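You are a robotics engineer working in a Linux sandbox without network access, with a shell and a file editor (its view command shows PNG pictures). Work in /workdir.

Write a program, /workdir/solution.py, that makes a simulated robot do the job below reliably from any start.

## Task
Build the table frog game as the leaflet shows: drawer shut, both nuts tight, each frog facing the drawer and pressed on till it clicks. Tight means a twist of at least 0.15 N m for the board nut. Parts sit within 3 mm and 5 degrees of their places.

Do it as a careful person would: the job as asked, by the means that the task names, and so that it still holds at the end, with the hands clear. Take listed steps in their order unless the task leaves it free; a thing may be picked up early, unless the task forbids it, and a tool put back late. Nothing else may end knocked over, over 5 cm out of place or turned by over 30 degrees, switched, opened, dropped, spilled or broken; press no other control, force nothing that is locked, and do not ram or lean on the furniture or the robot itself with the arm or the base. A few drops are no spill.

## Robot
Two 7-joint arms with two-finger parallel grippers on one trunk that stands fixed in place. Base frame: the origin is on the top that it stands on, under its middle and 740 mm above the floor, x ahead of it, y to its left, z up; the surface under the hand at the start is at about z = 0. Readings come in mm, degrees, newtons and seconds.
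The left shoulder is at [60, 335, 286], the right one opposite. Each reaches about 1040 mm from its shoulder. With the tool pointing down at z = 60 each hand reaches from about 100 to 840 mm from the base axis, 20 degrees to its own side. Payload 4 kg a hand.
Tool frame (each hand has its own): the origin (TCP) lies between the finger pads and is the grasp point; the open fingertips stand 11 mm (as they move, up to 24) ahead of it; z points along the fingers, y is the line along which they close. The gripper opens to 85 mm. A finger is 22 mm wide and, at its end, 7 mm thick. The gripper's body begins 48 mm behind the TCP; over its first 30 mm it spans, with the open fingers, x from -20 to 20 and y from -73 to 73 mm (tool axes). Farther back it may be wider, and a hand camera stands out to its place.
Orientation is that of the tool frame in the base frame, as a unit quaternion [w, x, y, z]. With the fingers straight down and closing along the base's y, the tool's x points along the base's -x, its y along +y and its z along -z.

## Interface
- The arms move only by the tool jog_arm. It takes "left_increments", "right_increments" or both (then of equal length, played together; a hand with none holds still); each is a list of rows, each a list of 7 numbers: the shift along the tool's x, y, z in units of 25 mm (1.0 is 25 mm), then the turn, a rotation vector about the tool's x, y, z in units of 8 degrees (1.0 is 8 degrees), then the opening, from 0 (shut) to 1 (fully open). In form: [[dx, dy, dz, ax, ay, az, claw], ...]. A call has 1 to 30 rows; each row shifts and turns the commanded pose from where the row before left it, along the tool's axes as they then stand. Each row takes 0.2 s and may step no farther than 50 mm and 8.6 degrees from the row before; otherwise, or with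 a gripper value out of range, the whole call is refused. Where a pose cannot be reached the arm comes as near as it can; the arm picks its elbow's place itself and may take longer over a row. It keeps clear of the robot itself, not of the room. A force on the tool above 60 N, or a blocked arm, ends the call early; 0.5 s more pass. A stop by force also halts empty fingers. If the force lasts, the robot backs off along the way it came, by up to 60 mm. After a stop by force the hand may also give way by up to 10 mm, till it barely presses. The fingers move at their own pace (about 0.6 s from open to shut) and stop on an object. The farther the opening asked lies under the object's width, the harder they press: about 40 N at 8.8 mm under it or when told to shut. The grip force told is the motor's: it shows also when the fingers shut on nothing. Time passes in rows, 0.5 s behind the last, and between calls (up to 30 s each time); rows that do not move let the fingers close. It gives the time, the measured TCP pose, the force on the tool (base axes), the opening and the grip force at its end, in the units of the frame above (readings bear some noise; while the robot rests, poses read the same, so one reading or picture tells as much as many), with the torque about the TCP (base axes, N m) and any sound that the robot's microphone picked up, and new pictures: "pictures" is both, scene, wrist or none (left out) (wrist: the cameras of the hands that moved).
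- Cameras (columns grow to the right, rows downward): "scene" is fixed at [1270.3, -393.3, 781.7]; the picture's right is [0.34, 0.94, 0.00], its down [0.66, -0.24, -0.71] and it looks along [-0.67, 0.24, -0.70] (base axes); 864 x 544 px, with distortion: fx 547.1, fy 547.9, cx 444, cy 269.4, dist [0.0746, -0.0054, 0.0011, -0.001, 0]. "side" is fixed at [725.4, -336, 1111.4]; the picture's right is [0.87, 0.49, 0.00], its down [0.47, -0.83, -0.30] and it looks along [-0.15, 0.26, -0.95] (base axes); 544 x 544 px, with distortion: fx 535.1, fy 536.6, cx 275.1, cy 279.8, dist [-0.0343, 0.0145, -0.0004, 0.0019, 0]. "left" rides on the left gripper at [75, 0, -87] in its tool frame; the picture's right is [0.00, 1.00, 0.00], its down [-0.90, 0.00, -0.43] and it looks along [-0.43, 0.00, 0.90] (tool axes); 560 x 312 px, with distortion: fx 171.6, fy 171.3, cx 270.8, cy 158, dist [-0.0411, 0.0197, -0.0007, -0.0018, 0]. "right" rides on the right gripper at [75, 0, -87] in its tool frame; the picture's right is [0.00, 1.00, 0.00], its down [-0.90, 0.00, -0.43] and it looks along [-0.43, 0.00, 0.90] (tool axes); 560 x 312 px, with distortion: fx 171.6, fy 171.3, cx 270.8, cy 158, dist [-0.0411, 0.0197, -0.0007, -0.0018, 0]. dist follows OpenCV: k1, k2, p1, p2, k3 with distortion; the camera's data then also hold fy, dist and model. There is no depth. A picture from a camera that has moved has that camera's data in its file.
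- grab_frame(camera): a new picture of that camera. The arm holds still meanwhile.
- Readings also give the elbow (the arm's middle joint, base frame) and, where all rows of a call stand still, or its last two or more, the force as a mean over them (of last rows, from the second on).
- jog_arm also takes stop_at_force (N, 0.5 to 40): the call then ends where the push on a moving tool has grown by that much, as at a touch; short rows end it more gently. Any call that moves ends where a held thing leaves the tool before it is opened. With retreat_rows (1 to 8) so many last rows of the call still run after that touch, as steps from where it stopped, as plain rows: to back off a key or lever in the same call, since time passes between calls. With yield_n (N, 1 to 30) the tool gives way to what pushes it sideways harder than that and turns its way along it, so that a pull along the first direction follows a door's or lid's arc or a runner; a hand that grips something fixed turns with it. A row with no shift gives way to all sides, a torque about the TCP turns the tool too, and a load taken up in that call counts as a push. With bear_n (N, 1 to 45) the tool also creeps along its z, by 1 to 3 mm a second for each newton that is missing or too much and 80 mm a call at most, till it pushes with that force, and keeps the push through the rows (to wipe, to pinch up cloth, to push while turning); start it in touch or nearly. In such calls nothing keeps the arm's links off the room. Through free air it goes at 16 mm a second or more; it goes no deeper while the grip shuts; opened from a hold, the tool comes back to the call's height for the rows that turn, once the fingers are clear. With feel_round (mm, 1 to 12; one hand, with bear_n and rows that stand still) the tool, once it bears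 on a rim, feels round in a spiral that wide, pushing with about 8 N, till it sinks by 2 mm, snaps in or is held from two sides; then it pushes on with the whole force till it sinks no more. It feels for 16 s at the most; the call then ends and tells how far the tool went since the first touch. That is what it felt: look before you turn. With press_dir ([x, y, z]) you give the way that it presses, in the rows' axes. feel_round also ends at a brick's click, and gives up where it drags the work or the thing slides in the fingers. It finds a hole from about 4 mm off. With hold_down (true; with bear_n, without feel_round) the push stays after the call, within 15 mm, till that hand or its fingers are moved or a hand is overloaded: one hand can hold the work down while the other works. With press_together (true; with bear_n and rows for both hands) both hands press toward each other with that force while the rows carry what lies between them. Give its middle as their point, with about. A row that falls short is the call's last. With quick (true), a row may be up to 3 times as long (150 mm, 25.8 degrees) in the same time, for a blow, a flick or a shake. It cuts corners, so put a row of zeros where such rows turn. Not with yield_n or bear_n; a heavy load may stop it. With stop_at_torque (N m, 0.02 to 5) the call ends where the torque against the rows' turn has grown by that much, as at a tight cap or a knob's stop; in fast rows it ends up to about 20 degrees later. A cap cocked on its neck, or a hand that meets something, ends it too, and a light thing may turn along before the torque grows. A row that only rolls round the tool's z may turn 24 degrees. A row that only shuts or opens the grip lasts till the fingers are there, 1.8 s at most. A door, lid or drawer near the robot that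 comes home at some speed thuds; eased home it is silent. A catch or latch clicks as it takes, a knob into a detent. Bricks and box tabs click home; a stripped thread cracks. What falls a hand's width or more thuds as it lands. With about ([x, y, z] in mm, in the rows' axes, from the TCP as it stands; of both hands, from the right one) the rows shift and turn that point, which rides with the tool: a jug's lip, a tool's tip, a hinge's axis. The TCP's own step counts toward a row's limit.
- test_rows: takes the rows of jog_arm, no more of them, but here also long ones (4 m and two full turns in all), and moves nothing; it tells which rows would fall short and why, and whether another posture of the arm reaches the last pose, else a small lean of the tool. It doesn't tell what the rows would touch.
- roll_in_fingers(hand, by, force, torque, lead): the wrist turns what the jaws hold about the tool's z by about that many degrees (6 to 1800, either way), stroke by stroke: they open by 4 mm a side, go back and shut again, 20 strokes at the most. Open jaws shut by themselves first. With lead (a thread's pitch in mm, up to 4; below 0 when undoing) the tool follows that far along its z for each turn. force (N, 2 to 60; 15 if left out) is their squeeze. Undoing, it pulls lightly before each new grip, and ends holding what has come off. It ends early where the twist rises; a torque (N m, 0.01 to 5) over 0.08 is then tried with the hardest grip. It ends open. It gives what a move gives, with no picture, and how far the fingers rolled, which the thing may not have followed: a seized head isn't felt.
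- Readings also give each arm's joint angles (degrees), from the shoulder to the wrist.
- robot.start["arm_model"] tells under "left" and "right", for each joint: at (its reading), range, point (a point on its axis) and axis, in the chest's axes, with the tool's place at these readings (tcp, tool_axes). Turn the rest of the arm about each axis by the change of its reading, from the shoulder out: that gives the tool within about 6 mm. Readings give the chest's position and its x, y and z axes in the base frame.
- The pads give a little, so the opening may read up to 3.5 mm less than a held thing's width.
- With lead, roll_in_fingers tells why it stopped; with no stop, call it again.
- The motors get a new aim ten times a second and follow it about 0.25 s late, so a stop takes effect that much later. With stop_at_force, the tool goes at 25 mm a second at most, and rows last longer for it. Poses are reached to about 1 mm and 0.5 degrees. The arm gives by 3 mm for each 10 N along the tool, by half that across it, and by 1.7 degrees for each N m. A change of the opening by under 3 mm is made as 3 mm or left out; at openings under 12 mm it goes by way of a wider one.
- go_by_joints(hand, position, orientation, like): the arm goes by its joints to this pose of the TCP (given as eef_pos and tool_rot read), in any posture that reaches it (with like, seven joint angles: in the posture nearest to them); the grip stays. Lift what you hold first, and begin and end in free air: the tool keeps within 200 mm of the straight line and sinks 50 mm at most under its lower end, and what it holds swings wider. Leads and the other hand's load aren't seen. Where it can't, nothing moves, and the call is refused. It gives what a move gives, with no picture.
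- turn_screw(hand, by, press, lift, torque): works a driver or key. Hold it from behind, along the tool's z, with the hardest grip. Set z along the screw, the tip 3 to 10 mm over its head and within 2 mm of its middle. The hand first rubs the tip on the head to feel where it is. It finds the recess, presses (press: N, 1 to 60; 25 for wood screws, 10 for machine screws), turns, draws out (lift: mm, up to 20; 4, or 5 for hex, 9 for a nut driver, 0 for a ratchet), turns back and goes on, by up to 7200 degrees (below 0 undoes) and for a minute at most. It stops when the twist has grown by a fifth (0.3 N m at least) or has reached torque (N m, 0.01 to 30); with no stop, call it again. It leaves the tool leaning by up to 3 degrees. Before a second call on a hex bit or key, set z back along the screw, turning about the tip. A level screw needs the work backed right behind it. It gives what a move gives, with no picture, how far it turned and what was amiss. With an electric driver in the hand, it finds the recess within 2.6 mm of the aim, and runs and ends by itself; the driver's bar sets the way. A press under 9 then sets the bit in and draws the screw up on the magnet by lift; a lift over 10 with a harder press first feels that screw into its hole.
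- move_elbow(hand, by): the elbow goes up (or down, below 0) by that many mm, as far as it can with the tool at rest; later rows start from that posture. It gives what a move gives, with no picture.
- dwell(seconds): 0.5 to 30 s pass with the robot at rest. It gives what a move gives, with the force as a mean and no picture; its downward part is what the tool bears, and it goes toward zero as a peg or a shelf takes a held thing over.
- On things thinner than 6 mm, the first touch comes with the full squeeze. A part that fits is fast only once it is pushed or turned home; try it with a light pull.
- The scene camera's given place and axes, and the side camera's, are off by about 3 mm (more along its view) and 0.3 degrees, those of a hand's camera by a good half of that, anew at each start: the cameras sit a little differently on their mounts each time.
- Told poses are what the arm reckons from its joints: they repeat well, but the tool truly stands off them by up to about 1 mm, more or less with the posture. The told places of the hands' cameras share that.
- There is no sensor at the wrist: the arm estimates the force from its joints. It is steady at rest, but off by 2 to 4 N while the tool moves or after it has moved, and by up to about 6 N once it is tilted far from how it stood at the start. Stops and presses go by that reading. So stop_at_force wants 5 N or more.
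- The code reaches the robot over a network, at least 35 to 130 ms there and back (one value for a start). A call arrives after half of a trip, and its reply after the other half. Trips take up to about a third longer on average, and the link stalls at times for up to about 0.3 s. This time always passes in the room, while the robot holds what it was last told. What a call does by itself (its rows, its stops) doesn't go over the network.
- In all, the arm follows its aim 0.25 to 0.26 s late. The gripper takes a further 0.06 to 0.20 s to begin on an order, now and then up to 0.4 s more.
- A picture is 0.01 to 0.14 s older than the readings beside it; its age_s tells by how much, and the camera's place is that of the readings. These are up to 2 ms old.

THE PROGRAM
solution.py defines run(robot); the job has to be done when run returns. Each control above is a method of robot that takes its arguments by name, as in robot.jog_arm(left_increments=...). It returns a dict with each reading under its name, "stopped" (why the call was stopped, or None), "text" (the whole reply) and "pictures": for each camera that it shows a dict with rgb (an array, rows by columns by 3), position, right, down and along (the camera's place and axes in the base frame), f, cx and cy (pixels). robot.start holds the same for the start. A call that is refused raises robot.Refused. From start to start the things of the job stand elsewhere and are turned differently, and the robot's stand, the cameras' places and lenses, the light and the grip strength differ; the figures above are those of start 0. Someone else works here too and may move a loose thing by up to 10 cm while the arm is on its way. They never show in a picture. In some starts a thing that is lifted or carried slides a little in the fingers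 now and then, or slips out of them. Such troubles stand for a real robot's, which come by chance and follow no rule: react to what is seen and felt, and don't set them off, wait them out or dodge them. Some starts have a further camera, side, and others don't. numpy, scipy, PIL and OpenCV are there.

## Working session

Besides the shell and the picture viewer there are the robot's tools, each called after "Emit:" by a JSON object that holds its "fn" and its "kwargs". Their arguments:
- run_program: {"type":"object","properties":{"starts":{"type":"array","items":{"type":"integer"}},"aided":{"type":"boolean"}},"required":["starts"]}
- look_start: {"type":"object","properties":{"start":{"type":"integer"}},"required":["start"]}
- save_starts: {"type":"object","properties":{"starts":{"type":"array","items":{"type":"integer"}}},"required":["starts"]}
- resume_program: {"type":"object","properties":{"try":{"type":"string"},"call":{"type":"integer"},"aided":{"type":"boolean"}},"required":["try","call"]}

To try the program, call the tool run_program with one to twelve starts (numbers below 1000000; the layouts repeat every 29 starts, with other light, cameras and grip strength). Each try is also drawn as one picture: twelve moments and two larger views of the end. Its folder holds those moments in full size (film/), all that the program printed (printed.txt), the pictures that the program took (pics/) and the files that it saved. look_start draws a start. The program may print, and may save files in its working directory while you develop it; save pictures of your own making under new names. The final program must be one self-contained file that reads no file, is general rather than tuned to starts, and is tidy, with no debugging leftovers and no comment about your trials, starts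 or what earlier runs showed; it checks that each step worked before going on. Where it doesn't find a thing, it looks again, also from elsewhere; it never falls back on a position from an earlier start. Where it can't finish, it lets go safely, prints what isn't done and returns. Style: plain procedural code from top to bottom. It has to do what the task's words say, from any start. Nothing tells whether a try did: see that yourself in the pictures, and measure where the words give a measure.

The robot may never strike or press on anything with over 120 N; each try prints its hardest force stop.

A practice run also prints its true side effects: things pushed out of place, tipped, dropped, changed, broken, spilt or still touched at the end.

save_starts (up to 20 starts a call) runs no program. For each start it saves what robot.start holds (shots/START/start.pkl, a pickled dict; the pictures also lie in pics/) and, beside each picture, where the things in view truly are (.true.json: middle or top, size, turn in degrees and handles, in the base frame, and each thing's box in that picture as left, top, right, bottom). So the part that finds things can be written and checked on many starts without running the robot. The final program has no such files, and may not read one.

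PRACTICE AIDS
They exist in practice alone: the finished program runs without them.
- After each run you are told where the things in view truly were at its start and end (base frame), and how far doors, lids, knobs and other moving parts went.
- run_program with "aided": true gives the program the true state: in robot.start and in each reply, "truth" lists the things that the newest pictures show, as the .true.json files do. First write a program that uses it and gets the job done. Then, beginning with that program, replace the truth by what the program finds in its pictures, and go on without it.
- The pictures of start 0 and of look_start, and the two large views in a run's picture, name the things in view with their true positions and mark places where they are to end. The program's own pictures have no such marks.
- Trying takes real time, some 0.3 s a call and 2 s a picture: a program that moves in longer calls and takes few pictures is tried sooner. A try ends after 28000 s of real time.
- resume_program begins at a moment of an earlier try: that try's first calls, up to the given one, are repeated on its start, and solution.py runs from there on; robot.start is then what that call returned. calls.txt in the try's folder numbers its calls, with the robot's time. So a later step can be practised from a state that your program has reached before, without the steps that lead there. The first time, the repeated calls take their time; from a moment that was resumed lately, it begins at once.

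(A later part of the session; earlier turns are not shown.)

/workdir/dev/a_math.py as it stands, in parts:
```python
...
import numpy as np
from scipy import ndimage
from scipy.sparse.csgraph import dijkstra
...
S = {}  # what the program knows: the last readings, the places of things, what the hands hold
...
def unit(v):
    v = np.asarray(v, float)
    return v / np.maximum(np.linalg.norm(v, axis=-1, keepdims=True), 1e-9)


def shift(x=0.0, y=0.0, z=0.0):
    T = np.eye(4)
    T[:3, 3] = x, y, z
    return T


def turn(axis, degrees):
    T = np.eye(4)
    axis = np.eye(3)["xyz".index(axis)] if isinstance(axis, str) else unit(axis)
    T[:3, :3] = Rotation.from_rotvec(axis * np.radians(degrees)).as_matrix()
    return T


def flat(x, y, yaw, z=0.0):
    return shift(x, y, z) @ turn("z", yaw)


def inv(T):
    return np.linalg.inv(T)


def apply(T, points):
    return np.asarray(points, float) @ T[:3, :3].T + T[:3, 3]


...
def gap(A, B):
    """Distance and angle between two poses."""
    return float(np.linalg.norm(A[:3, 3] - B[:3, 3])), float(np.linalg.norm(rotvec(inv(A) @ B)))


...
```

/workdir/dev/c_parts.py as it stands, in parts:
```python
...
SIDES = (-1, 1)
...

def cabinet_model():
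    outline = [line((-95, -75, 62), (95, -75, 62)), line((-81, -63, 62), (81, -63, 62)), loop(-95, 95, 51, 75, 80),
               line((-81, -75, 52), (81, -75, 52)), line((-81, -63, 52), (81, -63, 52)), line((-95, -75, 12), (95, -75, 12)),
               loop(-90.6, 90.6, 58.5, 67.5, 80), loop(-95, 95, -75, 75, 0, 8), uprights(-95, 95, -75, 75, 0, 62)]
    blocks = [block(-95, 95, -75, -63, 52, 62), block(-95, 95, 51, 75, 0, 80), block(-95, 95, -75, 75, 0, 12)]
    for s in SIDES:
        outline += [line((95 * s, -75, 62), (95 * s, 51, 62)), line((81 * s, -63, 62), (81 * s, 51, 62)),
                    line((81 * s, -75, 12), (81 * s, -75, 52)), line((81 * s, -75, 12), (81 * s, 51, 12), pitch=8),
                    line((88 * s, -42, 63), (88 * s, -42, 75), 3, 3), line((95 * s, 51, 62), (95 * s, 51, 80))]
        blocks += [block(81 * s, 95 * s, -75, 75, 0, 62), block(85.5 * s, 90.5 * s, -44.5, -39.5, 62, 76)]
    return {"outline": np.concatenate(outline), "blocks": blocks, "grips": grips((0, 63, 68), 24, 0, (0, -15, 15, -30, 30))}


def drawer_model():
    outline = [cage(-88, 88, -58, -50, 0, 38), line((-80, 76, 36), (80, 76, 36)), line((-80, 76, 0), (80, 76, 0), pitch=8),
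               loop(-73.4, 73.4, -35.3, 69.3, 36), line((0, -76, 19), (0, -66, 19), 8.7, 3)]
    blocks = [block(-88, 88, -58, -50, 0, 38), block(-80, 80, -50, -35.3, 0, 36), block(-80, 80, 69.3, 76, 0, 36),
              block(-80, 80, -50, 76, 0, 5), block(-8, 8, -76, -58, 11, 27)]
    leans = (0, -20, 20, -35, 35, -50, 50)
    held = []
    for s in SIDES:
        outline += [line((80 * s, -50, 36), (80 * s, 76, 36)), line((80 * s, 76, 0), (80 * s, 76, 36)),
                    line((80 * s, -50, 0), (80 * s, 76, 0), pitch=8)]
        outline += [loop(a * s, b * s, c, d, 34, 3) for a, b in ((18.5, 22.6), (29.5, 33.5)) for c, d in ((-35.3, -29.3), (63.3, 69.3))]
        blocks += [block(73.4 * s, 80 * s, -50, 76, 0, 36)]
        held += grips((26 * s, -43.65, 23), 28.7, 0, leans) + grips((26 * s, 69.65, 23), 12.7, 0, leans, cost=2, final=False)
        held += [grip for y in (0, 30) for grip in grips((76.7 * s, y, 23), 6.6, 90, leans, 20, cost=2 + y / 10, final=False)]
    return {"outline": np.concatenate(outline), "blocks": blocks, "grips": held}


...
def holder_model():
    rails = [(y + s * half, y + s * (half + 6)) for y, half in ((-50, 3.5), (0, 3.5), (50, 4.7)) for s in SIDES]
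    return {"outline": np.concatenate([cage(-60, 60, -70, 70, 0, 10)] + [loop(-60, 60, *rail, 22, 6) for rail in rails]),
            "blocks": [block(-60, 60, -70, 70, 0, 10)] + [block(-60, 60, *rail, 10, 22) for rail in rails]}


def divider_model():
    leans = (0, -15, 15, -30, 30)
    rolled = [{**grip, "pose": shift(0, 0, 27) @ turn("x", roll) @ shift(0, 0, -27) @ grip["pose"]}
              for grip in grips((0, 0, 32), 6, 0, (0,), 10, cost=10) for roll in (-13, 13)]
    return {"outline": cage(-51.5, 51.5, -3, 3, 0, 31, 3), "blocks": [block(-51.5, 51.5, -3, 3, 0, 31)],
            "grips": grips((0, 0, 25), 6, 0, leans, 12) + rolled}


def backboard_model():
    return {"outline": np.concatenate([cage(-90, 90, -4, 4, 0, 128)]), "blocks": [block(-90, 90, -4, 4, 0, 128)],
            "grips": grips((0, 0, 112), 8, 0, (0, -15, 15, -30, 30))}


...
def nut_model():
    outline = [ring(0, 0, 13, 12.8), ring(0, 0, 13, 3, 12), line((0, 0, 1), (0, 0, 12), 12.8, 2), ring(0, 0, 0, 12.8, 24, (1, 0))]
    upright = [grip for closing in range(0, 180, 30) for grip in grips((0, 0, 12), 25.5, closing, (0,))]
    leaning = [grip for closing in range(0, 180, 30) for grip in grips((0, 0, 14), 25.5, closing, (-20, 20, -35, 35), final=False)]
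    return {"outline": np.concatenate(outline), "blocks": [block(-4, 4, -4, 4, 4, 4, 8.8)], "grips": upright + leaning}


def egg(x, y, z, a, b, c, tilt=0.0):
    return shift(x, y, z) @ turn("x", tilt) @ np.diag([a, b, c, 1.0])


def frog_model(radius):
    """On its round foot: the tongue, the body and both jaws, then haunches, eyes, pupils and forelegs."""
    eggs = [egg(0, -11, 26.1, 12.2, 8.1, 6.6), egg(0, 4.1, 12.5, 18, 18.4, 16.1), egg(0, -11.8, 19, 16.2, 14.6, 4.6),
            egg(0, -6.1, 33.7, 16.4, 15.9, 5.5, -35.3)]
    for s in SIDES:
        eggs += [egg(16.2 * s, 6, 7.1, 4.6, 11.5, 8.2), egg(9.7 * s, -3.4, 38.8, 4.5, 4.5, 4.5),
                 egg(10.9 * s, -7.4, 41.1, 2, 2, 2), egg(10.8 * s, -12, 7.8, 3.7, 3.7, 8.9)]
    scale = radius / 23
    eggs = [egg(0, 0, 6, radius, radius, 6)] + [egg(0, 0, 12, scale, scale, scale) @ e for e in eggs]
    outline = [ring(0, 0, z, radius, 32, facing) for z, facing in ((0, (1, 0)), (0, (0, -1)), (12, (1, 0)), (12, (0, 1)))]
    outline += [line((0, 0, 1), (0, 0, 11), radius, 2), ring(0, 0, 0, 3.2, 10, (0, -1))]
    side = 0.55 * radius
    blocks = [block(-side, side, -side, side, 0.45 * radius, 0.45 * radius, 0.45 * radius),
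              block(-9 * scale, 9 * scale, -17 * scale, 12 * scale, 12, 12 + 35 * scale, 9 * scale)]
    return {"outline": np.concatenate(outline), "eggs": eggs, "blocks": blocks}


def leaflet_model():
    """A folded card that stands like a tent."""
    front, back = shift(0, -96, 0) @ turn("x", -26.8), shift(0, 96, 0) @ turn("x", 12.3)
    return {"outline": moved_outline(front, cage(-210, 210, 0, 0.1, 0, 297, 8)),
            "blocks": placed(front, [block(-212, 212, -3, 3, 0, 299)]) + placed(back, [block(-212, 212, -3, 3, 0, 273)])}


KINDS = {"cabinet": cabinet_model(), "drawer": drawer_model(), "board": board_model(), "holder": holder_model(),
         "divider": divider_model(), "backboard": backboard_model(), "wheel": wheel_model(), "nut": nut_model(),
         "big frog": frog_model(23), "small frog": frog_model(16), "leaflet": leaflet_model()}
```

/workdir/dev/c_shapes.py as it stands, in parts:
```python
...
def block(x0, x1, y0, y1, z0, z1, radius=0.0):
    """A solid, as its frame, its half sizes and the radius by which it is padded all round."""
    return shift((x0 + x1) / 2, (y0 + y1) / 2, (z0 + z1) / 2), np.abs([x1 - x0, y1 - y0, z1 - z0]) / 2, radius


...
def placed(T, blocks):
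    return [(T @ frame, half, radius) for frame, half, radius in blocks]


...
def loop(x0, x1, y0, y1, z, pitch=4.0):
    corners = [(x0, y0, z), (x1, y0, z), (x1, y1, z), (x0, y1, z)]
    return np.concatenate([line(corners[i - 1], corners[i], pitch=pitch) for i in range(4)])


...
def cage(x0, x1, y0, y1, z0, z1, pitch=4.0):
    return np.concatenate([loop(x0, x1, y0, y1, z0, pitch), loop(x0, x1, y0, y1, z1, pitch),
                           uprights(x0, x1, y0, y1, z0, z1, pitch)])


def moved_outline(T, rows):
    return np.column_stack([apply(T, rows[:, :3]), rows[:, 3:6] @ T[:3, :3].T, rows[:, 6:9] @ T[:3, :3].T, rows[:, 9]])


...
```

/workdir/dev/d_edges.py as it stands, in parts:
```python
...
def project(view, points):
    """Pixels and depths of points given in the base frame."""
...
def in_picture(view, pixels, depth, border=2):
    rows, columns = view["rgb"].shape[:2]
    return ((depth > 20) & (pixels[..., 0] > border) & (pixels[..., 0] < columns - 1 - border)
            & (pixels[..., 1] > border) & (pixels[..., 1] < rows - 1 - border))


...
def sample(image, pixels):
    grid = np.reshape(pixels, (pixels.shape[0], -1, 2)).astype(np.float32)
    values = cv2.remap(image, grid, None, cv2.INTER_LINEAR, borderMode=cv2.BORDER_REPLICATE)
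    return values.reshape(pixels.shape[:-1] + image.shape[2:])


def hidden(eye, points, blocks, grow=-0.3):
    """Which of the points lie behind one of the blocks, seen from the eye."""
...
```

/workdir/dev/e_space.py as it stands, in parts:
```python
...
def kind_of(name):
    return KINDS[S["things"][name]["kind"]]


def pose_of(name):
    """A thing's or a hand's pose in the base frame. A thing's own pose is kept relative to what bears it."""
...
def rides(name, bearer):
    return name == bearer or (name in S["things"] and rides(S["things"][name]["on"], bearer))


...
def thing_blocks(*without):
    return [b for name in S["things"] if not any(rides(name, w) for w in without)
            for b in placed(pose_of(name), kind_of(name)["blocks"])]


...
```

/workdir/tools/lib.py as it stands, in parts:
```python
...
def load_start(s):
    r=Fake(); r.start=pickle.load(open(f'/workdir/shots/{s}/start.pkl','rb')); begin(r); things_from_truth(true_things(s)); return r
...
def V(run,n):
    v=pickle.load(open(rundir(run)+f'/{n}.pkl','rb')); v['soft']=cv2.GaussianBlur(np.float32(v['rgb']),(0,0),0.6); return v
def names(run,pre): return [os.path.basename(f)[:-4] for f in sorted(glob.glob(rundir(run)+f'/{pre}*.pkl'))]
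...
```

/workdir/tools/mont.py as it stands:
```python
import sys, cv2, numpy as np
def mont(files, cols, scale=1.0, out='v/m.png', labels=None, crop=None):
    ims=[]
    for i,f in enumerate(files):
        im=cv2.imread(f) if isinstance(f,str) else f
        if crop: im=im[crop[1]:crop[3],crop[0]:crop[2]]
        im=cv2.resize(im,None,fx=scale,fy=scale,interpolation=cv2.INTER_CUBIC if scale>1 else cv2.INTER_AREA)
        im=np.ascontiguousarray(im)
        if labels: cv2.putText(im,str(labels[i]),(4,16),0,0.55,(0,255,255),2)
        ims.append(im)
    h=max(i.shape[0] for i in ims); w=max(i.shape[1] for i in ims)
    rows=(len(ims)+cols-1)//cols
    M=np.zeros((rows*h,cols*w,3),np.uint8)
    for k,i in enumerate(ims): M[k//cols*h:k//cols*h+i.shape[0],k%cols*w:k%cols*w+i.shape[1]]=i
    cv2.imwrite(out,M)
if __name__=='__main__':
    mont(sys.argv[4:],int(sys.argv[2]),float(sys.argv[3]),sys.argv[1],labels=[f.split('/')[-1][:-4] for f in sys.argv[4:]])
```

Emit:
{"fn": "run_program", "kwargs": {"starts": [0,2,6,9,13,17,22,24], "aided": true}}

```text
start 0: the program ran to its end; ended at 92 s after 37 calls; force stops 0; side effects: none; picture: runs/009_start0/film.png
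truly, at the start (base frame, mm): frog game cabinet middle [471.0, 63.0, 40.0], turned 19.0 degrees; lane drawer middle [917.0, -156.0, 19.0], turned -53.0 degrees; lane divider middle [668.0, 13.0, 26.0], turned -22.0 degrees; lane divider middle [687.0, 59.0, 26.0], turned -22.0 degrees; painted backboard middle [706.0, 105.0, 74.0], turned -22.0 degrees; hole board middle [212.0, 103.0, 19.0], turned -12.0 degrees; mill wheel middle [561.0, -141.0, 13.0], turned -63.0 degrees; board nut middle [308.0, -33.0, 7.0], turned 28.0 degrees; board nut middle [346.0, -221.0, 7.0], turned 62.0 degrees; big brass frog middle [409.0, -207.0, 19.0], turned 114.0 degrees; small brass frog middle [408.0, -121.0, 14.0], turned -92.0 degrees; small brass frog middle [175.0, -116.0, 14.0], turned -78.0 degrees; leaflet middle [434.0, 321.0, 133.0], turned 4.0 degrees; board holder middle [687.0, 59.0, 11.0], turned -22.0 degrees
truly, at the end (base frame, mm): frog game cabinet middle [471.0, 63.0, 40.0], turned 19.0 degrees; lane drawer middle [917.0, -156.0, 19.0], turned -53.0 degrees; lane divider middle [668.0, 13.0, 26.0], turned -22.0 degrees; lane divider middle [687.0, 59.0, 26.0], turned -22.0 degrees; painted backboard middle [706.0, 105.0, 74.0], turned -22.0 degrees; hole board middle [212.0, 103.0, 19.0], turned -12.0 degrees; mill wheel middle [561.0, -141.0, 13.0], turned -63.0 degrees; board nut middle [308.0, -33.0, 7.0], turned 28.0 degrees; board nut middle [346.0, -221.0, 7.0], turned 62.0 degrees; big brass frog middle [409.0, -207.0, 19.0], turned 114.0 degrees; small brass frog middle [408.0, -121.0, 14.0], turned -92.0 degrees; small brass frog middle [175.0, -116.0, 14.0], turned -78.0 degrees; leaflet middle [434.0, 321.0, 133.0], turned 4.0 degrees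; board holder middle [687.0, 59.0, 11.0], turned -22.0 degrees
left 3 23.8
right 3 36.1
left 4 64.1
right 4 92.1
1.443456953

start 2: the program ran to its end; ended at 94 s after 38 calls; force stops 0; side effects: none; picture: runs/009_start2/film.png
truly, at the start (base frame, mm): frog game cabinet middle [474.0, 34.0, 40.0], turned 180.0 degrees; lane drawer middle [907.0, -102.0, 19.0], turned 166.0 degrees; lane divider middle [666.0, -101.0, 26.0], turned -11.0 degrees; lane divider middle [675.0, -52.0, 26.0], turned -11.0 degrees; painted backboard middle [684.0, -3.0, 74.0], turned -11.0 degrees; hole board middle [209.0, 20.0, 19.0], turned 89.0 degrees; mill wheel middle [545.0, -284.0, 13.0], turned -64.0 degrees; board nut middle [66.0, 70.0, 7.0], turned 95.0 degrees; board nut middle [66.0, -167.0, 7.0], turned 21.0 degrees; big brass frog middle [266.0, -274.0, 19.0], turned 151.0 degrees; small brass frog middle [399.0, -84.0, 14.0], turned -162.0 degrees; small brass frog middle [-11.0, -110.0, 14.0], turned -156.0 degrees; leaflet middle [518.0, 271.0, 133.0], turned 10.0 degrees; board holder middle [675.0, -52.0, 11.0], turned -11.0 degrees
truly, at the end (base frame, mm): frog game cabinet middle [474.0, 34.0, 40.0], turned 180.0 degrees; lane drawer middle [907.0, -102.0, 19.0], turned 166.0 degrees; lane divider middle [666.0, -101.0, 26.0], turned -11.0 degrees; lane divider middle [675.0, -52.0, 26.0], turned -11.0 degrees; painted backboard middle [684.0, -3.0, 74.0], turned -11.0 degrees; hole board middle [209.0, 20.0, 19.0], turned 89.0 degrees; mill wheel middle [545.0, -284.0, 13.0], turned -64.0 degrees; board nut middle [66.0, 70.0, 7.0], turned 95.0 degrees; board nut middle [66.0, -167.0, 7.0], turned 21.0 degrees;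 big brass frog middle [266.0, -274.0, 19.0], turned 151.0 degrees; small brass frog middle [399.0, -84.0, 14.0], turned -162.0 degrees; small brass frog middle [-11.0, -110.0, 14.0], turned -156.0 degrees; leaflet middle [518.0, 271.0, 133.0], turned 10.0 degrees; board holder middle [675.0, -52.0, 11.0], turned -11.0 degrees
left 3 23.2
right 3 35.8
left 4 63.9
right 4 93.4
1.498863648

start 6: the program ran to its end; ended at 93 s after 37 calls; force stops 0; side effects: none; picture: runs/009_start6/film.png
truly, at the start (base frame, mm): frog game cabinet middle [453.0, -27.0, 40.0], turned 83.0 degrees; lane drawer middle [13.0, -180.0, 19.0], turned -90.0 degrees; lane divider middle [197.0, 31.0, 26.0], turned -166.0 degrees; lane divider middle [209.0, -18.0, 26.0], turned -166.0 degrees; painted backboard middle [221.0, -67.0, 74.0], turned -166.0 degrees; hole board middle [667.0, -97.0, 19.0], turned 22.0 degrees; mill wheel middle [347.0, 136.0, 13.0], turned 83.0 degrees; board nut middle [649.0, 129.0, 7.0], turned -53.0 degrees; board nut middle [583.0, 167.0, 7.0], turned -61.0 degrees; big brass frog middle [570.0, 243.0, 19.0], turned 12.0 degrees; small brass frog middle [817.0, 37.0, 14.0], turned 122.0 degrees; small brass frog middle [691.0, 184.0, 14.0], turned -64.0 degrees; board holder middle [209.0, -18.0, 11.0], turned -166.0 degrees; leaflet middle [502.0, -326.0, 133.0], turned 177.0 degrees
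truly, at the end (base frame, mm): frog game cabinet middle [453.0, -27.0, 40.0], turned 83.0 degrees; lane drawer middle [13.0, -180.0, 19.0], turned -90.0 degrees; lane divider middle [197.0, 31.0, 26.0], turned -166.0 degrees; lane divider middle [209.0, -18.0, 26.0], turned -166.0 degrees; painted backboard middle [221.0, -67.0, 74.0], turned -166.0 degrees; hole board middle [667.0, -97.0, 19.0], turned 22.0 degrees; mill wheel middle [347.0, 136.0, 13.0], turned 83.0 degrees; board nut middle [649.0, 129.0, 7.0], turned -53.0 degrees; board nut middle [583.0, 167.0, 7.0], turned -61.0 degrees; big brass frog middle [570.0, 243.0, 19.0], turned 12.0 degrees; small brass frog middle [817.0, 37.0, 14.0], turned 122.0 degrees; small brass frog middle [691.0, 184.0, 14.0], turned -64.0 degrees; board holder middle [209.0, -18.0, 11.0], turned -166.0 degrees; leaflet middle [502.0, -326.0, 133.0], turned 177.0 degrees
left 3 24.3
right 3 36.3
left 4 63.3
right 4 93.0
1.459036861

start 9: the program ran to its end; ended at 98 s after 38 calls; force stops 0; side effects: none; picture: runs/009_start9/film.png
truly, at the start (base frame, mm): frog game cabinet middle [189.0, -89.0, 40.0], turned 96.0 degrees; lane drawer middle [339.0, -512.0, 19.0], turned 145.0 degrees; lane divider middle [209.0, -297.0, 26.0], turned -81.0 degrees; lane divider middle [259.0, -289.0, 26.0], turned -81.0 degrees; painted backboard middle [308.0, -281.0, 74.0], turned -81.0 degrees; hole board middle [366.0, 170.0, 19.0], turned 99.0 degrees; mill wheel middle [243.0, 129.0, 13.0], turned -50.0 degrees; board nut middle [132.0, 384.0, 7.0], turned -11.0 degrees; board nut middle [332.0, 349.0, 7.0], turned -40.0 degrees; big brass frog middle [153.0, 138.0, 19.0], turned -111.0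 degrees; small brass frog middle [131.0, 243.0, 14.0], turned 13.0 degrees; small brass frog middle [417.0, -108.0, 14.0], turned -75.0 degrees; leaflet middle [601.0, -92.0, 133.0], turned -100.0 degrees; board holder middle [259.0, -289.0, 11.0], turned -81.0 degrees
truly, at the end (base frame, mm): frog game cabinet middle [189.0, -89.0, 40.0], turned 96.0 degrees; lane drawer middle [339.0, -512.0, 19.0], turned 145.0 degrees; lane divider middle [209.0, -297.0, 26.0], turned -81.0 degrees; lane divider middle [259.0, -289.0, 26.0], turned -81.0 degrees; painted backboard middle [308.0, -281.0, 74.0], turned -81.0 degrees; hole board middle [366.0, 170.0, 19.0], turned 99.0 degrees; mill wheel middle [243.0, 129.0, 13.0], turned -50.0 degrees; board nut middle [132.0, 384.0, 7.0], turned -11.0 degrees; board nut middle [332.0, 349.0, 7.0], turned -40.0 degrees; big brass frog middle [153.0, 138.0, 19.0], turned -111.0 degrees; small brass frog middle [131.0, 243.0, 14.0], turned 13.0 degrees; small brass frog middle [417.0, -108.0, 14.0], turned -75.0 degrees; board holder middle [259.0, -289.0, 11.0], turned -81.0 degrees; leaflet middle [601.0, -92.0, 133.0], turned -100.0 degrees
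left 3 22.9
right 3 35.1
left 4 64.3
right 4 97.9
1.614854717

start 13: the program ran to its end; ended at 92 s after 39 calls; force stops 0; side effects: none; picture: runs/009_start13/film.png
truly, at the start (base frame, mm): frog game cabinet middle [539.0, 33.0, 40.0], turned -99.0 degrees; lane drawer middle [941.0, -147.0, 19.0], turned 171.0 degrees; lane divider middle [742.0, -132.0, 26.0], turned 0.0 degrees; lane divider middle [742.0, -82.0, 26.0], turned 0.0 degrees; painted backboard middle [742.0, -32.0, 74.0], turned 0.0 degrees; hole board middle [303.0, 44.0, 19.0], turned -2.0 degrees; mill wheel middle [228.0, -290.0, 13.0], turned -71.0 degrees; board nut middle [203.0, 152.0, 7.0], turned 172.0 degrees; board nut middle [396.0, -165.0, 7.0], turned -1.0 degrees; big brass frog middle [132.0, -68.0, 28.0], turned 13.0 degrees; small brass frog middle [144.0, 125.0, 14.0], turned -99.0 degrees; small brass frog middle [342.0, -134.0, 14.0], turned 76.0 degrees; leaflet middle [609.0, 273.0, 133.0], turned 5.0 degrees
truly, at the end (base frame, mm): frog game cabinet middle [539.0, 33.0, 40.0], turned -99.0 degrees; lane drawer middle [941.0, -147.0, 19.0], turned 171.0 degrees; lane divider middle [742.0, -132.0, 26.0], turned 0.0 degrees; lane divider middle [742.0, -82.0, 26.0], turned 0.0 degrees; painted backboard middle [742.0, -32.0, 74.0], turned 0.0 degrees; hole board middle [303.0, 44.0, 19.0], turned -2.0 degrees; mill wheel middle [228.0, -290.0, 13.0], turned -71.0 degrees; board nut middle [203.0, 152.0, 7.0], turned 172.0 degrees; board nut middle [396.0, -165.0, 7.0], turned -1.0 degrees; big brass frog middle [132.0, -68.0, 28.0], turned 13.0 degrees; small brass frog middle [144.0, 125.0, 14.0], turned -99.0 degrees; small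 brass frog middle [342.0, -134.0, 14.0], turned 76.0 degrees; leaflet middle [609.0, 273.0, 133.0], turned 5.0 degrees; board holder middle [742.0, -82.0, 11.0], turned 0.0 degrees
left 3 23.4
right 3 36.2
left 4 62.6
right 4 91.4
1.522116435

start 17: the program ran to its end; ended at 91 s after 36 calls; force stops 0; side effects: none; picture: runs/009_start17/film.png
truly, at the start (base frame, mm): frog game cabinet middle [415.0, -108.0, 40.0], turned -12.0 degrees; lane drawer middle [859.0, -113.0, 19.0], turned -46.0 degrees; lane divider middle [624.0, -180.0, 26.0], turned -4.0 degrees; lane divider middle [628.0, -130.0, 26.0], turned -4.0 degrees; painted backboard middle [632.0, -81.0, 74.0], turned -4.0 degrees; hole board middle [320.0, 91.0, 19.0], turned -3.0 degrees; mill wheel middle [362.0, -277.0, 13.0], turned -140.0 degrees; board nut middle [134.0, 0.0, 7.0], turned 52.0 degrees; board nut middle [47.0, -206.0, 7.0], turned 46.0 degrees; big brass frog middle [146.0, -114.0, 19.0], turned 148.0 degrees; small brass frog middle [250.0, -116.0, 14.0], turned -109.0 degrees; small brass frog middle [-21.0, -128.0, 14.0], turned -123.0 degrees; leaflet middle [406.0, 292.0, 133.0], turned -2.0 degrees; board holder middle [628.0, -130.0, 11.0], turned -4.0 degrees
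truly, at the end (base frame, mm): frog game cabinet middle [415.0, -108.0, 40.0], turned -12.0 degrees; lane drawer middle [859.0, -113.0, 19.0], turned -46.0 degrees; lane divider middle [624.0, -180.0, 26.0], turned -4.0 degrees; lane divider middle [628.0, -130.0, 26.0], turned -4.0 degrees; painted backboard middle [632.0, -81.0, 74.0], turned -4.0 degrees; hole board middle [320.0, 91.0, 19.0], turned -3.0 degrees; mill wheel middle [362.0, -277.0, 13.0], turned -140.0 degrees; board nut middle [134.0, 0.0, 7.0], turned 52.0 degrees; board nut middle [47.0, -206.0, 7.0], turned 46.0 degrees; big brass frog middle [146.0, -114.0, 19.0], turned 148.0 degrees; small brass frog middle [250.0, -116.0, 14.0], turned -109.0 degrees; small brass frog middle [-21.0, -128.0, 14.0], turned -123.0 degrees; board holder middle [628.0, -130.0, 11.0], turned -4.0 degrees; leaflet middle [406.0, 292.0, 133.0], turned -2.0 degrees
left 3 23.1
right 3 35.2
left 4 60.0
right 4 91.3
1.494534682

start 22: the program ran to its end; ended at 95 s after 36 calls; force stops 0; side effects: none; picture: runs/009_start22/film.png
truly, at the start (base frame, mm): frog game cabinet middle [397.0, -38.0, 40.0], turned 105.0 degrees; lane drawer middle [853.0, -172.0, 19.0], turned -51.0 degrees; lane divider middle [595.0, -201.0, 26.0], turned -13.0 degrees; lane divider middle [607.0, -152.0, 26.0], turned -13.0 degrees; painted backboard middle [618.0, -103.0, 74.0], turned -13.0 degrees; hole board middle [194.0, 6.0, 19.0], turned 100.0 degrees; mill wheel middle [207.0, -163.0, 13.0], turned 58.0 degrees; board nut middle [-76.0, -52.0, 7.0], turned -178.0 degrees; board nut middle [314.0, -212.0, 7.0], turned -109.0 degrees; big brass frog middle [186.0, -244.0, 19.0], turned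 102.0 degrees; small brass frog middle [28.0, -91.0, 14.0], turned -19.0 degrees; small brass frog middle [93.0, 183.0, 14.0], turned 87.0 degrees; board holder middle [607.0, -152.0, 11.0], turned -13.0 degrees; leaflet middle [403.0, 300.0, 133.0], turned 0.0 degrees
truly, at the end (base frame, mm): frog game cabinet middle [397.0, -38.0, 40.0], turned 105.0 degrees; lane drawer middle [853.0, -172.0, 19.0], turned -51.0 degrees; lane divider middle [595.0, -201.0, 26.0], turned -13.0 degrees; lane divider middle [607.0, -152.0, 26.0], turned -13.0 degrees; painted backboard middle [618.0, -103.0, 74.0], turned -13.0 degrees; hole board middle [194.0, 6.0, 19.0], turned 100.0 degrees; mill wheel middle [207.0, -163.0, 13.0], turned 58.0 degrees; board nut middle [-76.0, -52.0, 7.0], turned -178.0 degrees; board nut middle [314.0, -212.0, 7.0], turned -109.0 degrees; big brass frog middle [186.0, -244.0, 19.0], turned 102.0 degrees; small brass frog middle [28.0, -91.0, 14.0], turned -19.0 degrees; small brass frog middle [93.0, 183.0, 14.0], turned 87.0 degrees; board holder middle [607.0, -152.0, 11.0], turned -13.0 degrees; leaflet middle [403.0, 300.0, 133.0], turned 0.0 degrees
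left 3 23.4
right 3 36.0
left 4 64.0
right 4 94.9
1.53429619

start 24: the program ran to its end; ended at 94 s after 37 calls; force stops 0; side effects: none; picture: runs/009_start24/film.png
truly, at the start (base frame, mm): frog game cabinet middle [411.0, -6.0, 40.0], turned -172.0 degrees; lane drawer middle [877.0, -7.0, 19.0], turned 151.0 degrees; lane divider middle [608.0, -10.0, 26.0], turned -14.0 degrees; lane divider middle [621.0, 38.0, 26.0], turned -14.0 degrees; painted backboard middle [633.0, 87.0, 74.0], turned -14.0 degrees; hole board middle [195.0, -8.0, 19.0], turned 0.0 degrees; mill wheel middle [451.0, -177.0, 13.0], turned 69.0 degrees; board nut middle [290.0, -250.0, 7.0], turned -63.0 degrees; board nut middle [36.0, 135.0, 7.0], turned 37.0 degrees; big brass frog middle [39.0, -104.0, 19.0], turned -21.0 degrees; small brass frog middle [299.0, -179.0, 14.0], turned 108.0 degrees; small brass frog middle [161.0, -194.0, 14.0], turned -93.0 degrees; leaflet middle [431.0, 271.0, 133.0], turned 1.0 degrees; board holder middle [621.0, 38.0, 11.0], turned -14.0 degrees
truly, at the end (base frame, mm): frog game cabinet middle [411.0, -6.0, 40.0], turned -172.0 degrees; lane drawer middle [877.0, -7.0, 19.0], turned 151.0 degrees; lane divider middle [608.0, -10.0, 26.0], turned -14.0 degrees; lane divider middle [621.0, 38.0, 26.0], turned -14.0 degrees; painted backboard middle [633.0, 87.0, 74.0], turned -14.0 degrees; hole board middle [195.0, -8.0, 19.0], turned 0.0 degrees; mill wheel middle [451.0, -177.0, 13.0], turned 69.0 degrees; board nut middle [290.0, -250.0, 7.0], turned -63.0 degrees; board nut middle [36.0, 135.0, 7.0], turned 37.0 degrees; big brass frog middle [39.0, -104.0, 19.0], turned -21.0 degrees; small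 brass frog middle [299.0, -179.0, 14.0], turned 108.0 degrees; small brass frog middle [161.0, -194.0, 14.0], turned -93.0 degrees; leaflet middle [431.0, 271.0, 133.0], turned 1.0 degrees; board holder middle [621.0, 38.0, 11.0], turned -14.0 degrees
left 3 23.3
right 3 35.4
left 4 63.4
right 4 94.3
1.532292483
```

```bash
cd /workdir && cat >> dev/c_shapes.py <<'EOF'


UNKNOWN, GREY, WHITE, RED, BROWN, WOOD, BRASS, GREEN, BLUE = range(9)


def painted(colour, points):
    return np.column_stack([points, np.full(len(points), colour)])


def coat(colour, blocks, pitch):
    """Points (x, y, z, colour) all over the blocks' faces."""
    points = []
    for frame, half, _ in blocks:
        grid = np.stack(np.meshgrid(*(np.linspace(-1, 1, int(2 * h / pitch) + 2) for h in half)), -1).reshape(-1, 3)
        points.append(apply(frame, grid[np.abs(grid).max(1) == 1] * half))
    return painted(colour, np.concatenate(points))


def coat_round(colour, shape, pitch, drum=False):
    """Points (x, y, z, colour) all over the image of the unit ball, or of the unit drum, under a 4 x 4 map."""
    size = np.linalg.norm(shape[:3, :3], axis=0).max()
    points = unit(coat(colour, [block(-size, size, -size, size, -size, size)], pitch * 1.3)[:, :3])
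    if drum:
        points /= np.maximum(np.hypot(points[:, 0], points[:, 1]), np.abs(points[:, 2]))[:, None]
    return painted(colour, apply(shape, points))


def moved_skin(T, skin):
    return np.column_stack([apply(T, skin[:, :3]), skin[:, 3]])


def egg(x, y, z, a, b, c, tilt=0.0):
    return shift(x, y, z) @ turn("x", tilt) @ np.diag([a, b, c, 1.0])
EOF
python3 - <<'EOF'
s=open('/workdir/dev/c_parts.py').read()
s=s.replace('''def egg(x, y, z, a, b, c, tilt=0.0):
    return shift(x, y, z) @ turn("x", tilt) @ np.diag([a, b, c, 1.0])


''','')
s=s.replace('''def cabinet_model():''','''def part(outline, blocks, skin, cell, **more):
    """A part's edges, solids and coloured surface; cell is the grain with which it is searched for."""
    skin = np.concatenate(skin)
    return {"outline": np.concatenate(outline), "blocks": blocks, "skin": skin, "cell": cell, "rests": [np.eye(4)],
            "middle": (skin[:, :3].min(0) + skin[:, :3].max(0)) / 2, "symmetry": 360, **more}


def cabinet_model():''')
s=s.replace('''    return {"outline": np.concatenate(outline), "blocks": blocks, "grips": grips((0, 63, 68), 24, 0, (0, -15, 15, -30, 30))}''',
'''    skin = [coat(GREEN, blocks, 4.5), coat(BROWN, [block(-78, 78, -72, 48, 12.1, 12.1)], 3)]
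    return part(outline, blocks, skin, 8, grips=grips((0, 63, 68), 24, 0, (0, -15, 15, -30, 30)))''')
s=s.replace('''cost=2 + y / 10, final=False)]
    return {"outline": np.concatenate(outline), "blocks": blocks, "grips": held}''','''cost=2 + y / 10, final=False)]
    return part(outline, blocks, [coat(RED, blocks[:1], 3), coat(WOOD, blocks[1:], 4)], 7, grips=held)''')
s=s.replace('''cost=8)
    return {"outline": np.concatenate(outline), "blocks": blocks, "grips": held}''','''cost=8)
    skin = [coat(WHITE, blocks[:1], 3.5), coat(BLUE, blocks[4:], 3)]
    skin += [coat_round(BROWN, egg(x, y, 8.1, r, r, 0.05), 2, True) for x, y, r in ((0, -27.5, 17), (52, -23.5, 15), (-52, -23.5, 15))]
    return part(outline, blocks, skin, 6, grips=held)''')
s=s.replace('''    return {"outline": np.concatenate([cage(-60, 60, -70, 70, 0, 10)] + [loop(-60, 60, *rail, 22, 6) for rail in rails]),
            "blocks": [block(-60, 60, -70, 70, 0, 10)] + [block(-60, 60, *rail, 10, 22) for rail in rails]}''',
'''    blocks = [block(-60, 60, -70, 70, 0, 10)] + [block(-60, 60, *rail, 10, 22) for rail in rails]
    return part([cage(-60, 60, -70, 70, 0, 10)] + [loop(-60, 60, *rail, 22, 6) for rail in rails], blocks, [coat(BROWN, blocks, 3.5)], 6)''')
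s=s.replace('''    return {"outline": cage(-51.5, 51.5, -3, 3, 0, 31, 3), "blocks": [block(-51.5, 51.5, -3, 3, 0, 31)],
            "grips": grips((0, 0, 25), 6, 0, leans, 12) + rolled}''','''    blocks = [block(-51.5, 51.5, -3, 3, 0, 31)]
    return part([cage(-51.5, 51.5, -3, 3, 0, 31, 3)], blocks, [coat(BRASS, blocks, 2)], 4, symmetry=180,
                grips=grips((0, 0, 25), 6, 0, leans, 12) + rolled)''')
s=s.replace('''    return {"outline": np.concatenate([cage(-90, 90, -4, 4, 0, 128)]), "blocks": [block(-90, 90, -4, 4, 0, 128)],
            "grips": grips((0, 0, 112), 8, 0, (0, -15, 15, -30, 30))}''','''    blocks = [block(-90, 90, -4, 4, 0, 128)]
    return part([cage(-90, 90, -4, 4, 0, 128)], blocks, [coat(BLUE, blocks, 3)], 7, grips=grips((0, 0, 112), 8, 0, (0, -15, 15, -30, 30)))''')
s=s.replace('''    return {"outline": np.concatenate(outline), "blocks": blocks,
            "grips": grips((0, 0, 11.5), 25.4, 0, (0,)) + grips((0, 0, 15), 58, 90, (0, -15, 15, -30, 30), cost=2)}''','''    return part(outline, blocks, [coat(RED, blocks[:2], 1.2)], 2, symmetry=180,
                grips=grips((0, 0, 11.5), 25.4, 0, (0,)) + grips((0, 0, 15), 58, 90, (0, -15, 15, -30, 30), cost=2))''')
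s=s.replace('''    return {"outline": np.concatenate(outline), "blocks": [block(-4, 4, -4, 4, 4, 4, 8.8)], "grips": upright + leaning}''',
'''    return part(outline, [block(-9, 9, -9, 9, 4, 9, 4)], [coat_round(BRASS, egg(0, 0, 6.5, 12.8, 12.8, 6.5), 0.9, True)], 2,
                symmetry=10, grips=upright + leaning)''')
s=s.replace('''    return {"outline": np.concatenate(outline), "eggs": eggs, "blocks": blocks}''','''    skin = [coat_round(RED if i == 1 else BRASS, e, 1.3 * scale, i == 0) for i, e in enumerate(eggs)]
    lying = [shift(0, 0, radius * 0.977 + 2.6) @ turn("x", 102.3) @ turn("z", 105 * s) for s in SIDES]
    return part(outline, blocks, skin, 2.7 * scale, eggs=eggs, rests=[np.eye(4)] + lying)''')
s=s.replace('''    return {"outline": moved_outline(front, cage(-210, 210, 0, 0.1, 0, 297, 8)),
            "blocks": placed(front, [block(-212, 212, -3, 3, 0, 299)]) + placed(back, [block(-212, 212, -3, 3, 0, 273)])}''','''    blocks = placed(front, [block(-210, 210, -1, 1, 0, 297)]) + placed(back, [block(-170, 170, -1, 1, 0, 250)])
    return part([moved_outline(front @ turn("x", 90), loop(-210, 210, 0, 297, 0, 8))], blocks, [coat(WHITE, blocks[:1], 5)], 16)''')
open('/workdir/dev/c_parts.py','w').write(s)
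EOF
cat > dev/h_find.py <<'EOF'


# ---------------------------------------------------------------- finding things by their colours

EVIDENCE = np.array([  # for a colour that is expected (row), what it counts when this one is seen (column)
    # unknown grey white red brown wood brass green blue
    [0, 0, 0, 0, 0, 0, 0, 0, 0],
    [0, 0, 0, 0, 0, 0, 0, 0, 0],
    [0, -0.4, 1, -0.3, -0.3, -0.3, -0.3, -0.3, -0.3],
    [0, -1, -0.5, 1, 0.2, -0.4, -0.4, -0.5, -0.5],
    [0, -1, -1, 0.4, 1, 0.2, -0.3, -0.5, -0.5],
    [0, -1, -1, -0.4, 0.2, 1, 0.3, -0.5, -0.5],
    [0, -1, -0.2, -0.3, 0.3, 0.7, 1, -0.5, -0.5],
    [0, -0.7, -1, -0.3, -0.3, -0.3, -0.3, 1, -0.3],
    [0, -0.7, -1, 0, -0.3, -0.3, 0, 0, 1]])


def colours_in(view):
    """Each pixel's colour, judged against the table's grey."""
    if "colours" not in view:
        table = np.mgrid[0:900:12, -350:350:12, 0:1].reshape(3, -1).T.astype(float)
        table = table[in_picture(view, *project(view, table))]
        table = table[~hidden(view["pose"][:3, 3], table, view["screens"] + thing_blocks(), 5)]
        seen = sample(view["soft"], project(view, table)[0]) if len(table) > 50 else view["soft"].reshape(-1, 3)
        plain = (np.ptp(seen, axis=1) < 0.38 * seen.max(1)) & (seen.max(1) > 30)
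        grey = np.median(seen[plain], 0) if plain.any() else 128
        hue, saturation, value = cv2.split(cv2.cvtColor(np.float32(view["soft"] / grey), cv2.COLOR_RGB2HSV))
        by_hue = np.array([RED, BROWN, WOOD, BRASS, UNKNOWN, GREEN, UNKNOWN, BLUE, UNKNOWN, RED])
        colours = by_hue[np.digitize(hue, [9.5, 21.5, 31, 60, 95, 180, 195, 265, 335])]
        plain = saturation < np.where(colours >= GREEN, 0.17, 0.24)
        colours[plain] = np.where(value > 1.3, WHITE, GREY)[plain]
        colours[value < np.where(plain, 0.3, 0.14)] = UNKNOWN
        view["colours"] = colours
    return view["colours"]


def colours_at(view, points, screens, only=None):
    """The colours seen toward these points; unknown where something known stands before them."""
    pixels, depth = project(view, points)
    inside = in_picture(view, pixels, depth)
    colours = np.zeros(len(points), int)
    colours[inside] = colours_in(view)[tuple(np.round(pixels[inside]).astype(int).T[::-1])]
    ask = np.flatnonzero(inside & (only is None or only[colours]))
    colours[ask[hidden(view["pose"][:3, 3], points[ask], view["screens"] + screens, 3)]] = UNKNOWN
    return colours, inside


def level_grid(centre, cell, count):
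    """A square of count by count points round the centre, at its height."""
    steps = (np.arange(count) - count // 2) * cell
    return np.stack(np.meshgrid(steps, steps, [0], indexing="ij"), -1).reshape(-1, 3) + centre


def likely_spots(views, skin, cell, centre, radius, screens, count):
    """Where, within the radius round the centre, the pictures agree most in showing the skin's main colour."""
    main = np.bincount(skin[:, 3].astype(int)).argmax()
    cell = max(1.5 * cell, radius / 130)
    size = 2 * int(radius / cell) + 1
    grid = level_grid([*centre[:2], np.median(skin[:, 2])], cell, size)
    seen = [colours_at(view, grid, screens, EVIDENCE[main] > 0.5) for view in views]
    votes = sum(EVIDENCE[main][colours] > 0.5 for colours, _ in seen) / (sum(inside for _, inside in seen) + 0.3 * len(views))
    width = skin[:, :2].std(0).mean() / cell
    votes = votes.reshape(size, size) ** 2
    votes = ndimage.gaussian_filter(votes, width) - ndimage.gaussian_filter(votes, 2.5 * width)
    peaks = np.flatnonzero((votes == ndimage.maximum_filter(votes, int(3 * width) + 2)) & (votes > 0.004))
    return grid[peaks[np.argsort(-votes.ravel()[peaks])[:count]]]


def match(view, skin, cell, spot, yaws, screens):
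    """How well the view shows the skin, for each turn and each shift on a grid round the spot: 1 at best."""
    size = 64
    eye = view["pose"][:3, 3] - spot
    seen = colours_at(view, level_grid(spot, cell, size), screens)[0].reshape(size, size)
    scale = eye[2] / np.maximum(eye[2] - (skin[:, 2] - spot[2]), 20)
    turned = np.exp(1j * np.radians(yaws))[:, None] * (skin[:, 0] + 1j * skin[:, 1])
    cast = (complex(*eye[:2]) * (1 - scale) + turned * scale) / cell
    rows, columns = (np.clip(np.round(c).astype(int) + size // 2, 0, size - 1) for c in (cast.real, cast.imag))
    drawn = np.zeros((len(yaws), size, size), np.uint8)
    drawn[np.arange(len(yaws))[:, None], rows, columns] = skin[:, 3]
    own = np.unique(drawn)[1:]
    around = ndimage.maximum_filter(drawn > 0, (1, 5, 5)) & (drawn == 0)
    pairs = [(drawn == c, EVIDENCE[c][seen]) for c in own] + [(around, -1.0 * (EVIDENCE[own].max(0)[seen] > 0.5))]
    total = sum(np.conj(fft.rfft2(np.float32(a))) * fft.rfft2(np.float32(b)) for a, b in pairs)
    return fft.fftshift(fft.irfft2(total), (1, 2)) / (drawn > 0).sum((1, 2))[:, None, None]


def skin_on(name):
    """The coloured surface of a thing with all that it bears."""
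    back = inv(pose_of(name))
    return np.concatenate([moved_skin(back @ pose_of(n), kind_of(n)["skin"]) for n in S["things"] if rides(n, name)])


def candidates(views, part, skin, centre, radius, screens, spots):
    """Poses in which the part may lie on the table, each with its score, the best first."""
    cell, found = part["cell"], []
    yaws = np.arange(0, part["symmetry"], 10.0)
    rests = [shift(*-apply(rest, part["middle"]) * [1, 1, 0]) @ rest for rest in part["rests"]]
    for spot in likely_spots(views, moved_skin(rests[-1], skin), cell, centre, radius, screens, spots):
        near = level_grid(spot, 4 * cell, 5)
        worth = [np.mean(colours_at(view, near, screens)[0] != UNKNOWN) ** 2 * view["K"][0, 0] ** 0.7
                 * (view["pose"][2, 3] - spot[2]) / np.sum((view["pose"][:3, 3] - spot) ** 2) for view in views]
        best = [views[i] for i in np.argsort(worth)[::-1][:3] if worth[i] >= 0.4 * max(worth)]
        for rest in rests:
            lying = moved_skin(rest, skin)
            lying = lying[np.argsort(lying[:, 2])]
            scores = np.mean([match(view, lying, cell, spot, yaws, screens) for view in best], 0)[:, 20:45, 20:45]
            tops = scores.max((1, 2))
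            for i in np.flatnonzero((tops >= np.roll(tops, 1)) & (tops >= np.roll(tops, -1))):
                offset = (np.array(np.unravel_index(scores[i].argmax(), scores[i].shape)) - 12) * cell
                found.append((float(tops[i]), flat(*spot[:2] + offset, yaws[i]) @ rest))
    return sorted(found, key=lambda f: -f[0])
EOF
sed -i 's/^from scipy import ndimage/from scipy import fft, ndimage/' dev/a_math.py
cat > /tmp/t7.py <<'EOF'
exec(open('/workdir/tools/lib.py').read())
for s in map(int,sys.argv[1:]):
    load_start(s); tr=S['things']; S['things']={}
    vs=[V('9_%d'%s,n) for n in names('9_%d'%s,'sv') if 'side' not in n]
    print('start',s)
    for kind in ('leaflet','cabinet','holder','drawer','board','wheel','big frog','small frog','nut'):
        t0=time.time(); part=KINDS[kind]; skin=part['skin']
        if kind=='holder': skin=np.concatenate([skin]+[moved_skin(shift(0,y,10),KINDS[k]['skin']) for y,k in ((-50,'divider'),(0,'divider'),(50,'backboard'))])
        small=part['cell']<3
        f=candidates(vs,part,skin,np.array([450,0]),750,thing_blocks(),7 if small and kind!='wheel' else 3)
        T0=[t for t in tr.values() if t['kind']==kind]
        out=[]; last=[]
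        for sc,T in f:
            c=apply(T,part['middle'])
            if small and any(np.linalg.norm(c-l)<25 for l in last): continue
            last.append(c)
            if small: n=min(tr,key=lambda n:np.linalg.norm(c[:2]-tr[n]['pose'][:2,3])); out.append('%.2f %s %.0f'%(sc,n,np.linalg.norm(c[:2]-tr[n]['pose'][:2,3])))
            else: out.append('%.2f d%.0f a%.0f'%(sc,gap(T,T0[0]['pose'])[0],gap(T,T0[0]['pose'])[1]))
            if len(out)>=(5 if small else 3): break
        print(' ',kind,'%.1fs'%(time.time()-t0),' | '.join(out))
        if not small:
            for n,t in tr.items():
                if t['kind']==kind or (kind=='holder' and t['kind'] in('divider','backboard')): S['things'][n]=t
pal=np.array([[0,0,0],[128,128,128],[255,255,255],[0,0,255],[30,50,110],[90,150,210],[0,220,255],[0,180,0],[255,0,0]],np.uint8)
mont([x for v in (vs[0],vs[2],vs[4],vs[5]) for x in (v['rgb'][...,::-1],pal[colours_in(v)])],4,0.9,'/workdir/v/m.png')
EOF
python3 /tmp/t7.py 0 6 9 22
```

```text
start 0
  leaflet 0.1s 0.26 d9 a4 | 0.26 d84 a176 | 0.13 d44 a76
  cabinet 0.1s 0.37 d3 a1 | 0.20 d13 a179 | 0.16 d30 a89
  holder 0.2s 0.35 d1 a2 | 0.11 d791 a122 | 0.09 d800 a38
  drawer 0.1s 0.57 d5 a3 | 0.39 d23 a177 | 0.25 d16 a103
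  board 0.1s 0.54 d2 a2 | 0.26 d2 a178 | 0.07 d47 a88
  wheel 0.1s 0.65 wheel 1 | 0.56 backboard 717 | 0.56 backboard 708
  big frog 1.7s 0.62 big frog 2 | 0.46 drawer 35 | 0.44 drawer 13 | 0.42 drawer 30 | 0.38 drawer 43
  small frog 1.7s 0.70 small frog 1 1 | 0.65 big frog 14 | 0.52 small frog 2 1 | 0.45 drawer 25 | 0.41 drawer 13
  nut 0.2s 0.49 big frog 20 | 0.48 small frog 2 12 | 0.44 small frog 1 12 | 0.37 nut 1 1 | 0.01 drawer 79
start 6
  leaflet 0.1s 0.32 d26 a3 | 0.26 d139 a177 | 0.19 d100 a77
  cabinet 0.1s 0.22 d10 a7 | 0.17 d10 a173 | 0.02 d16 a83
  holder 0.2s 0.21 d828 a104 | 0.16 d913 a94 | 0.13 d830 a76
  drawer 0.1s 0.81 d2 a0 | 0.68 d761 a90 | 0.62 d791 a90
  board 0.2s 0.52 d5 a2 | 0.25 d5 a178 | 0.05 d47 a92
  wheel 0.1s 0.72 wheel 2 | -0.19 board 37 | -0.41 big frog 336
  big frog 1.3s 0.64 big frog 4 | 0.42 drawer 55 | 0.40 drawer 50 | 0.40 drawer 19 | 0.37 drawer 43
  small frog 1.4s 0.74 small frog 2 2 | 0.66 big frog 3 | 0.51 small frog 1 3 | 0.41 drawer 50 | 0.40 drawer 52
  nut 0.2s 0.56 small frog 2 11 | 0.49 big frog 15 | 0.34 nut 2 2 | 0.32 nut 1 1 | 0.29 small frog 1 4
start 9
  leaflet 0.2s 0.19 d20 a0 | 0.18 d726 a80 | 0.16 d756 a170
  cabinet 0.0s 0.36 d14 a4 | 0.29 d14 a176 | 0.21 d21 a96
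  holder 0.2s 0.33 d622 a171 | 0.25 d190 a171 | 0.25 d635 a9
  drawer 0.1s 0.73 d1136 a55 | 0.64 d1150 a5 | 0.63 d1154 a35
  board 0.1s 0.61 d1 a1 | 0.34 d1 a179 | 0.15 d48 a89
  wheel 0.1s 0.70 wheel 2 | 0.14 drawer 56 | 0.13 drawer 80
  big frog 1.5s 0.66 leaflet 690 | 0.64 big frog 3 | 0.62 leaflet 632 | 0.61 leaflet 682 | 0.53 leaflet 656
  small frog 1.4s 0.70 small frog 2 2 | 0.68 small frog 1 2 | 0.43 leaflet 589 | 0.41 drawer 37 | 0.41 drawer 54
  nut 0.1s 0.55 nut 1 6 | 0.53 nut 2 3 | 0.53 small frog 2 10 | 0.47 small frog 1 2 | 0.45 leaflet 680
start 22
  leaflet 0.1s 0.37 d9 a0 | 0.21 d153 a180 | 0.21 d139 a50
  cabinet 0.1s 0.49 d2 a5 | 0.41 d9 a175 | 0.23 d25 a85
  holder 0.2s 0.25 d222 a57 | 0.25 d235 a123 | 0.20 d834 a103
  drawer 0.1s 0.73 d8 a1 | 0.52 d20 a179 | 0.33 d15 a51
  board 0.1s 0.57 d4 a0 | 0.23 d4 a180 | 0.11 d40 a90
  wheel 0.1s 0.71 wheel 4 | 0.56 drawer 426 | 0.49 drawer 572
  big frog 1.3s 0.71 big frog 6 | 0.34 drawer 29 | 0.32 drawer 61 | 0.31 drawer 54 | 0.31 drawer 48
  small frog 1.5s 0.69 small frog 2 2 | 0.67 small frog 1 6 | 0.66 big frog 7 | 0.34 drawer 40 | 0.33 drawer 48
  nut 0.1s 0.62 nut 2 3 | 0.54 small frog 2 5 | 0.48 small frog 1 19 | 0.48 big frog 7 | 0.33 drawer 506
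```

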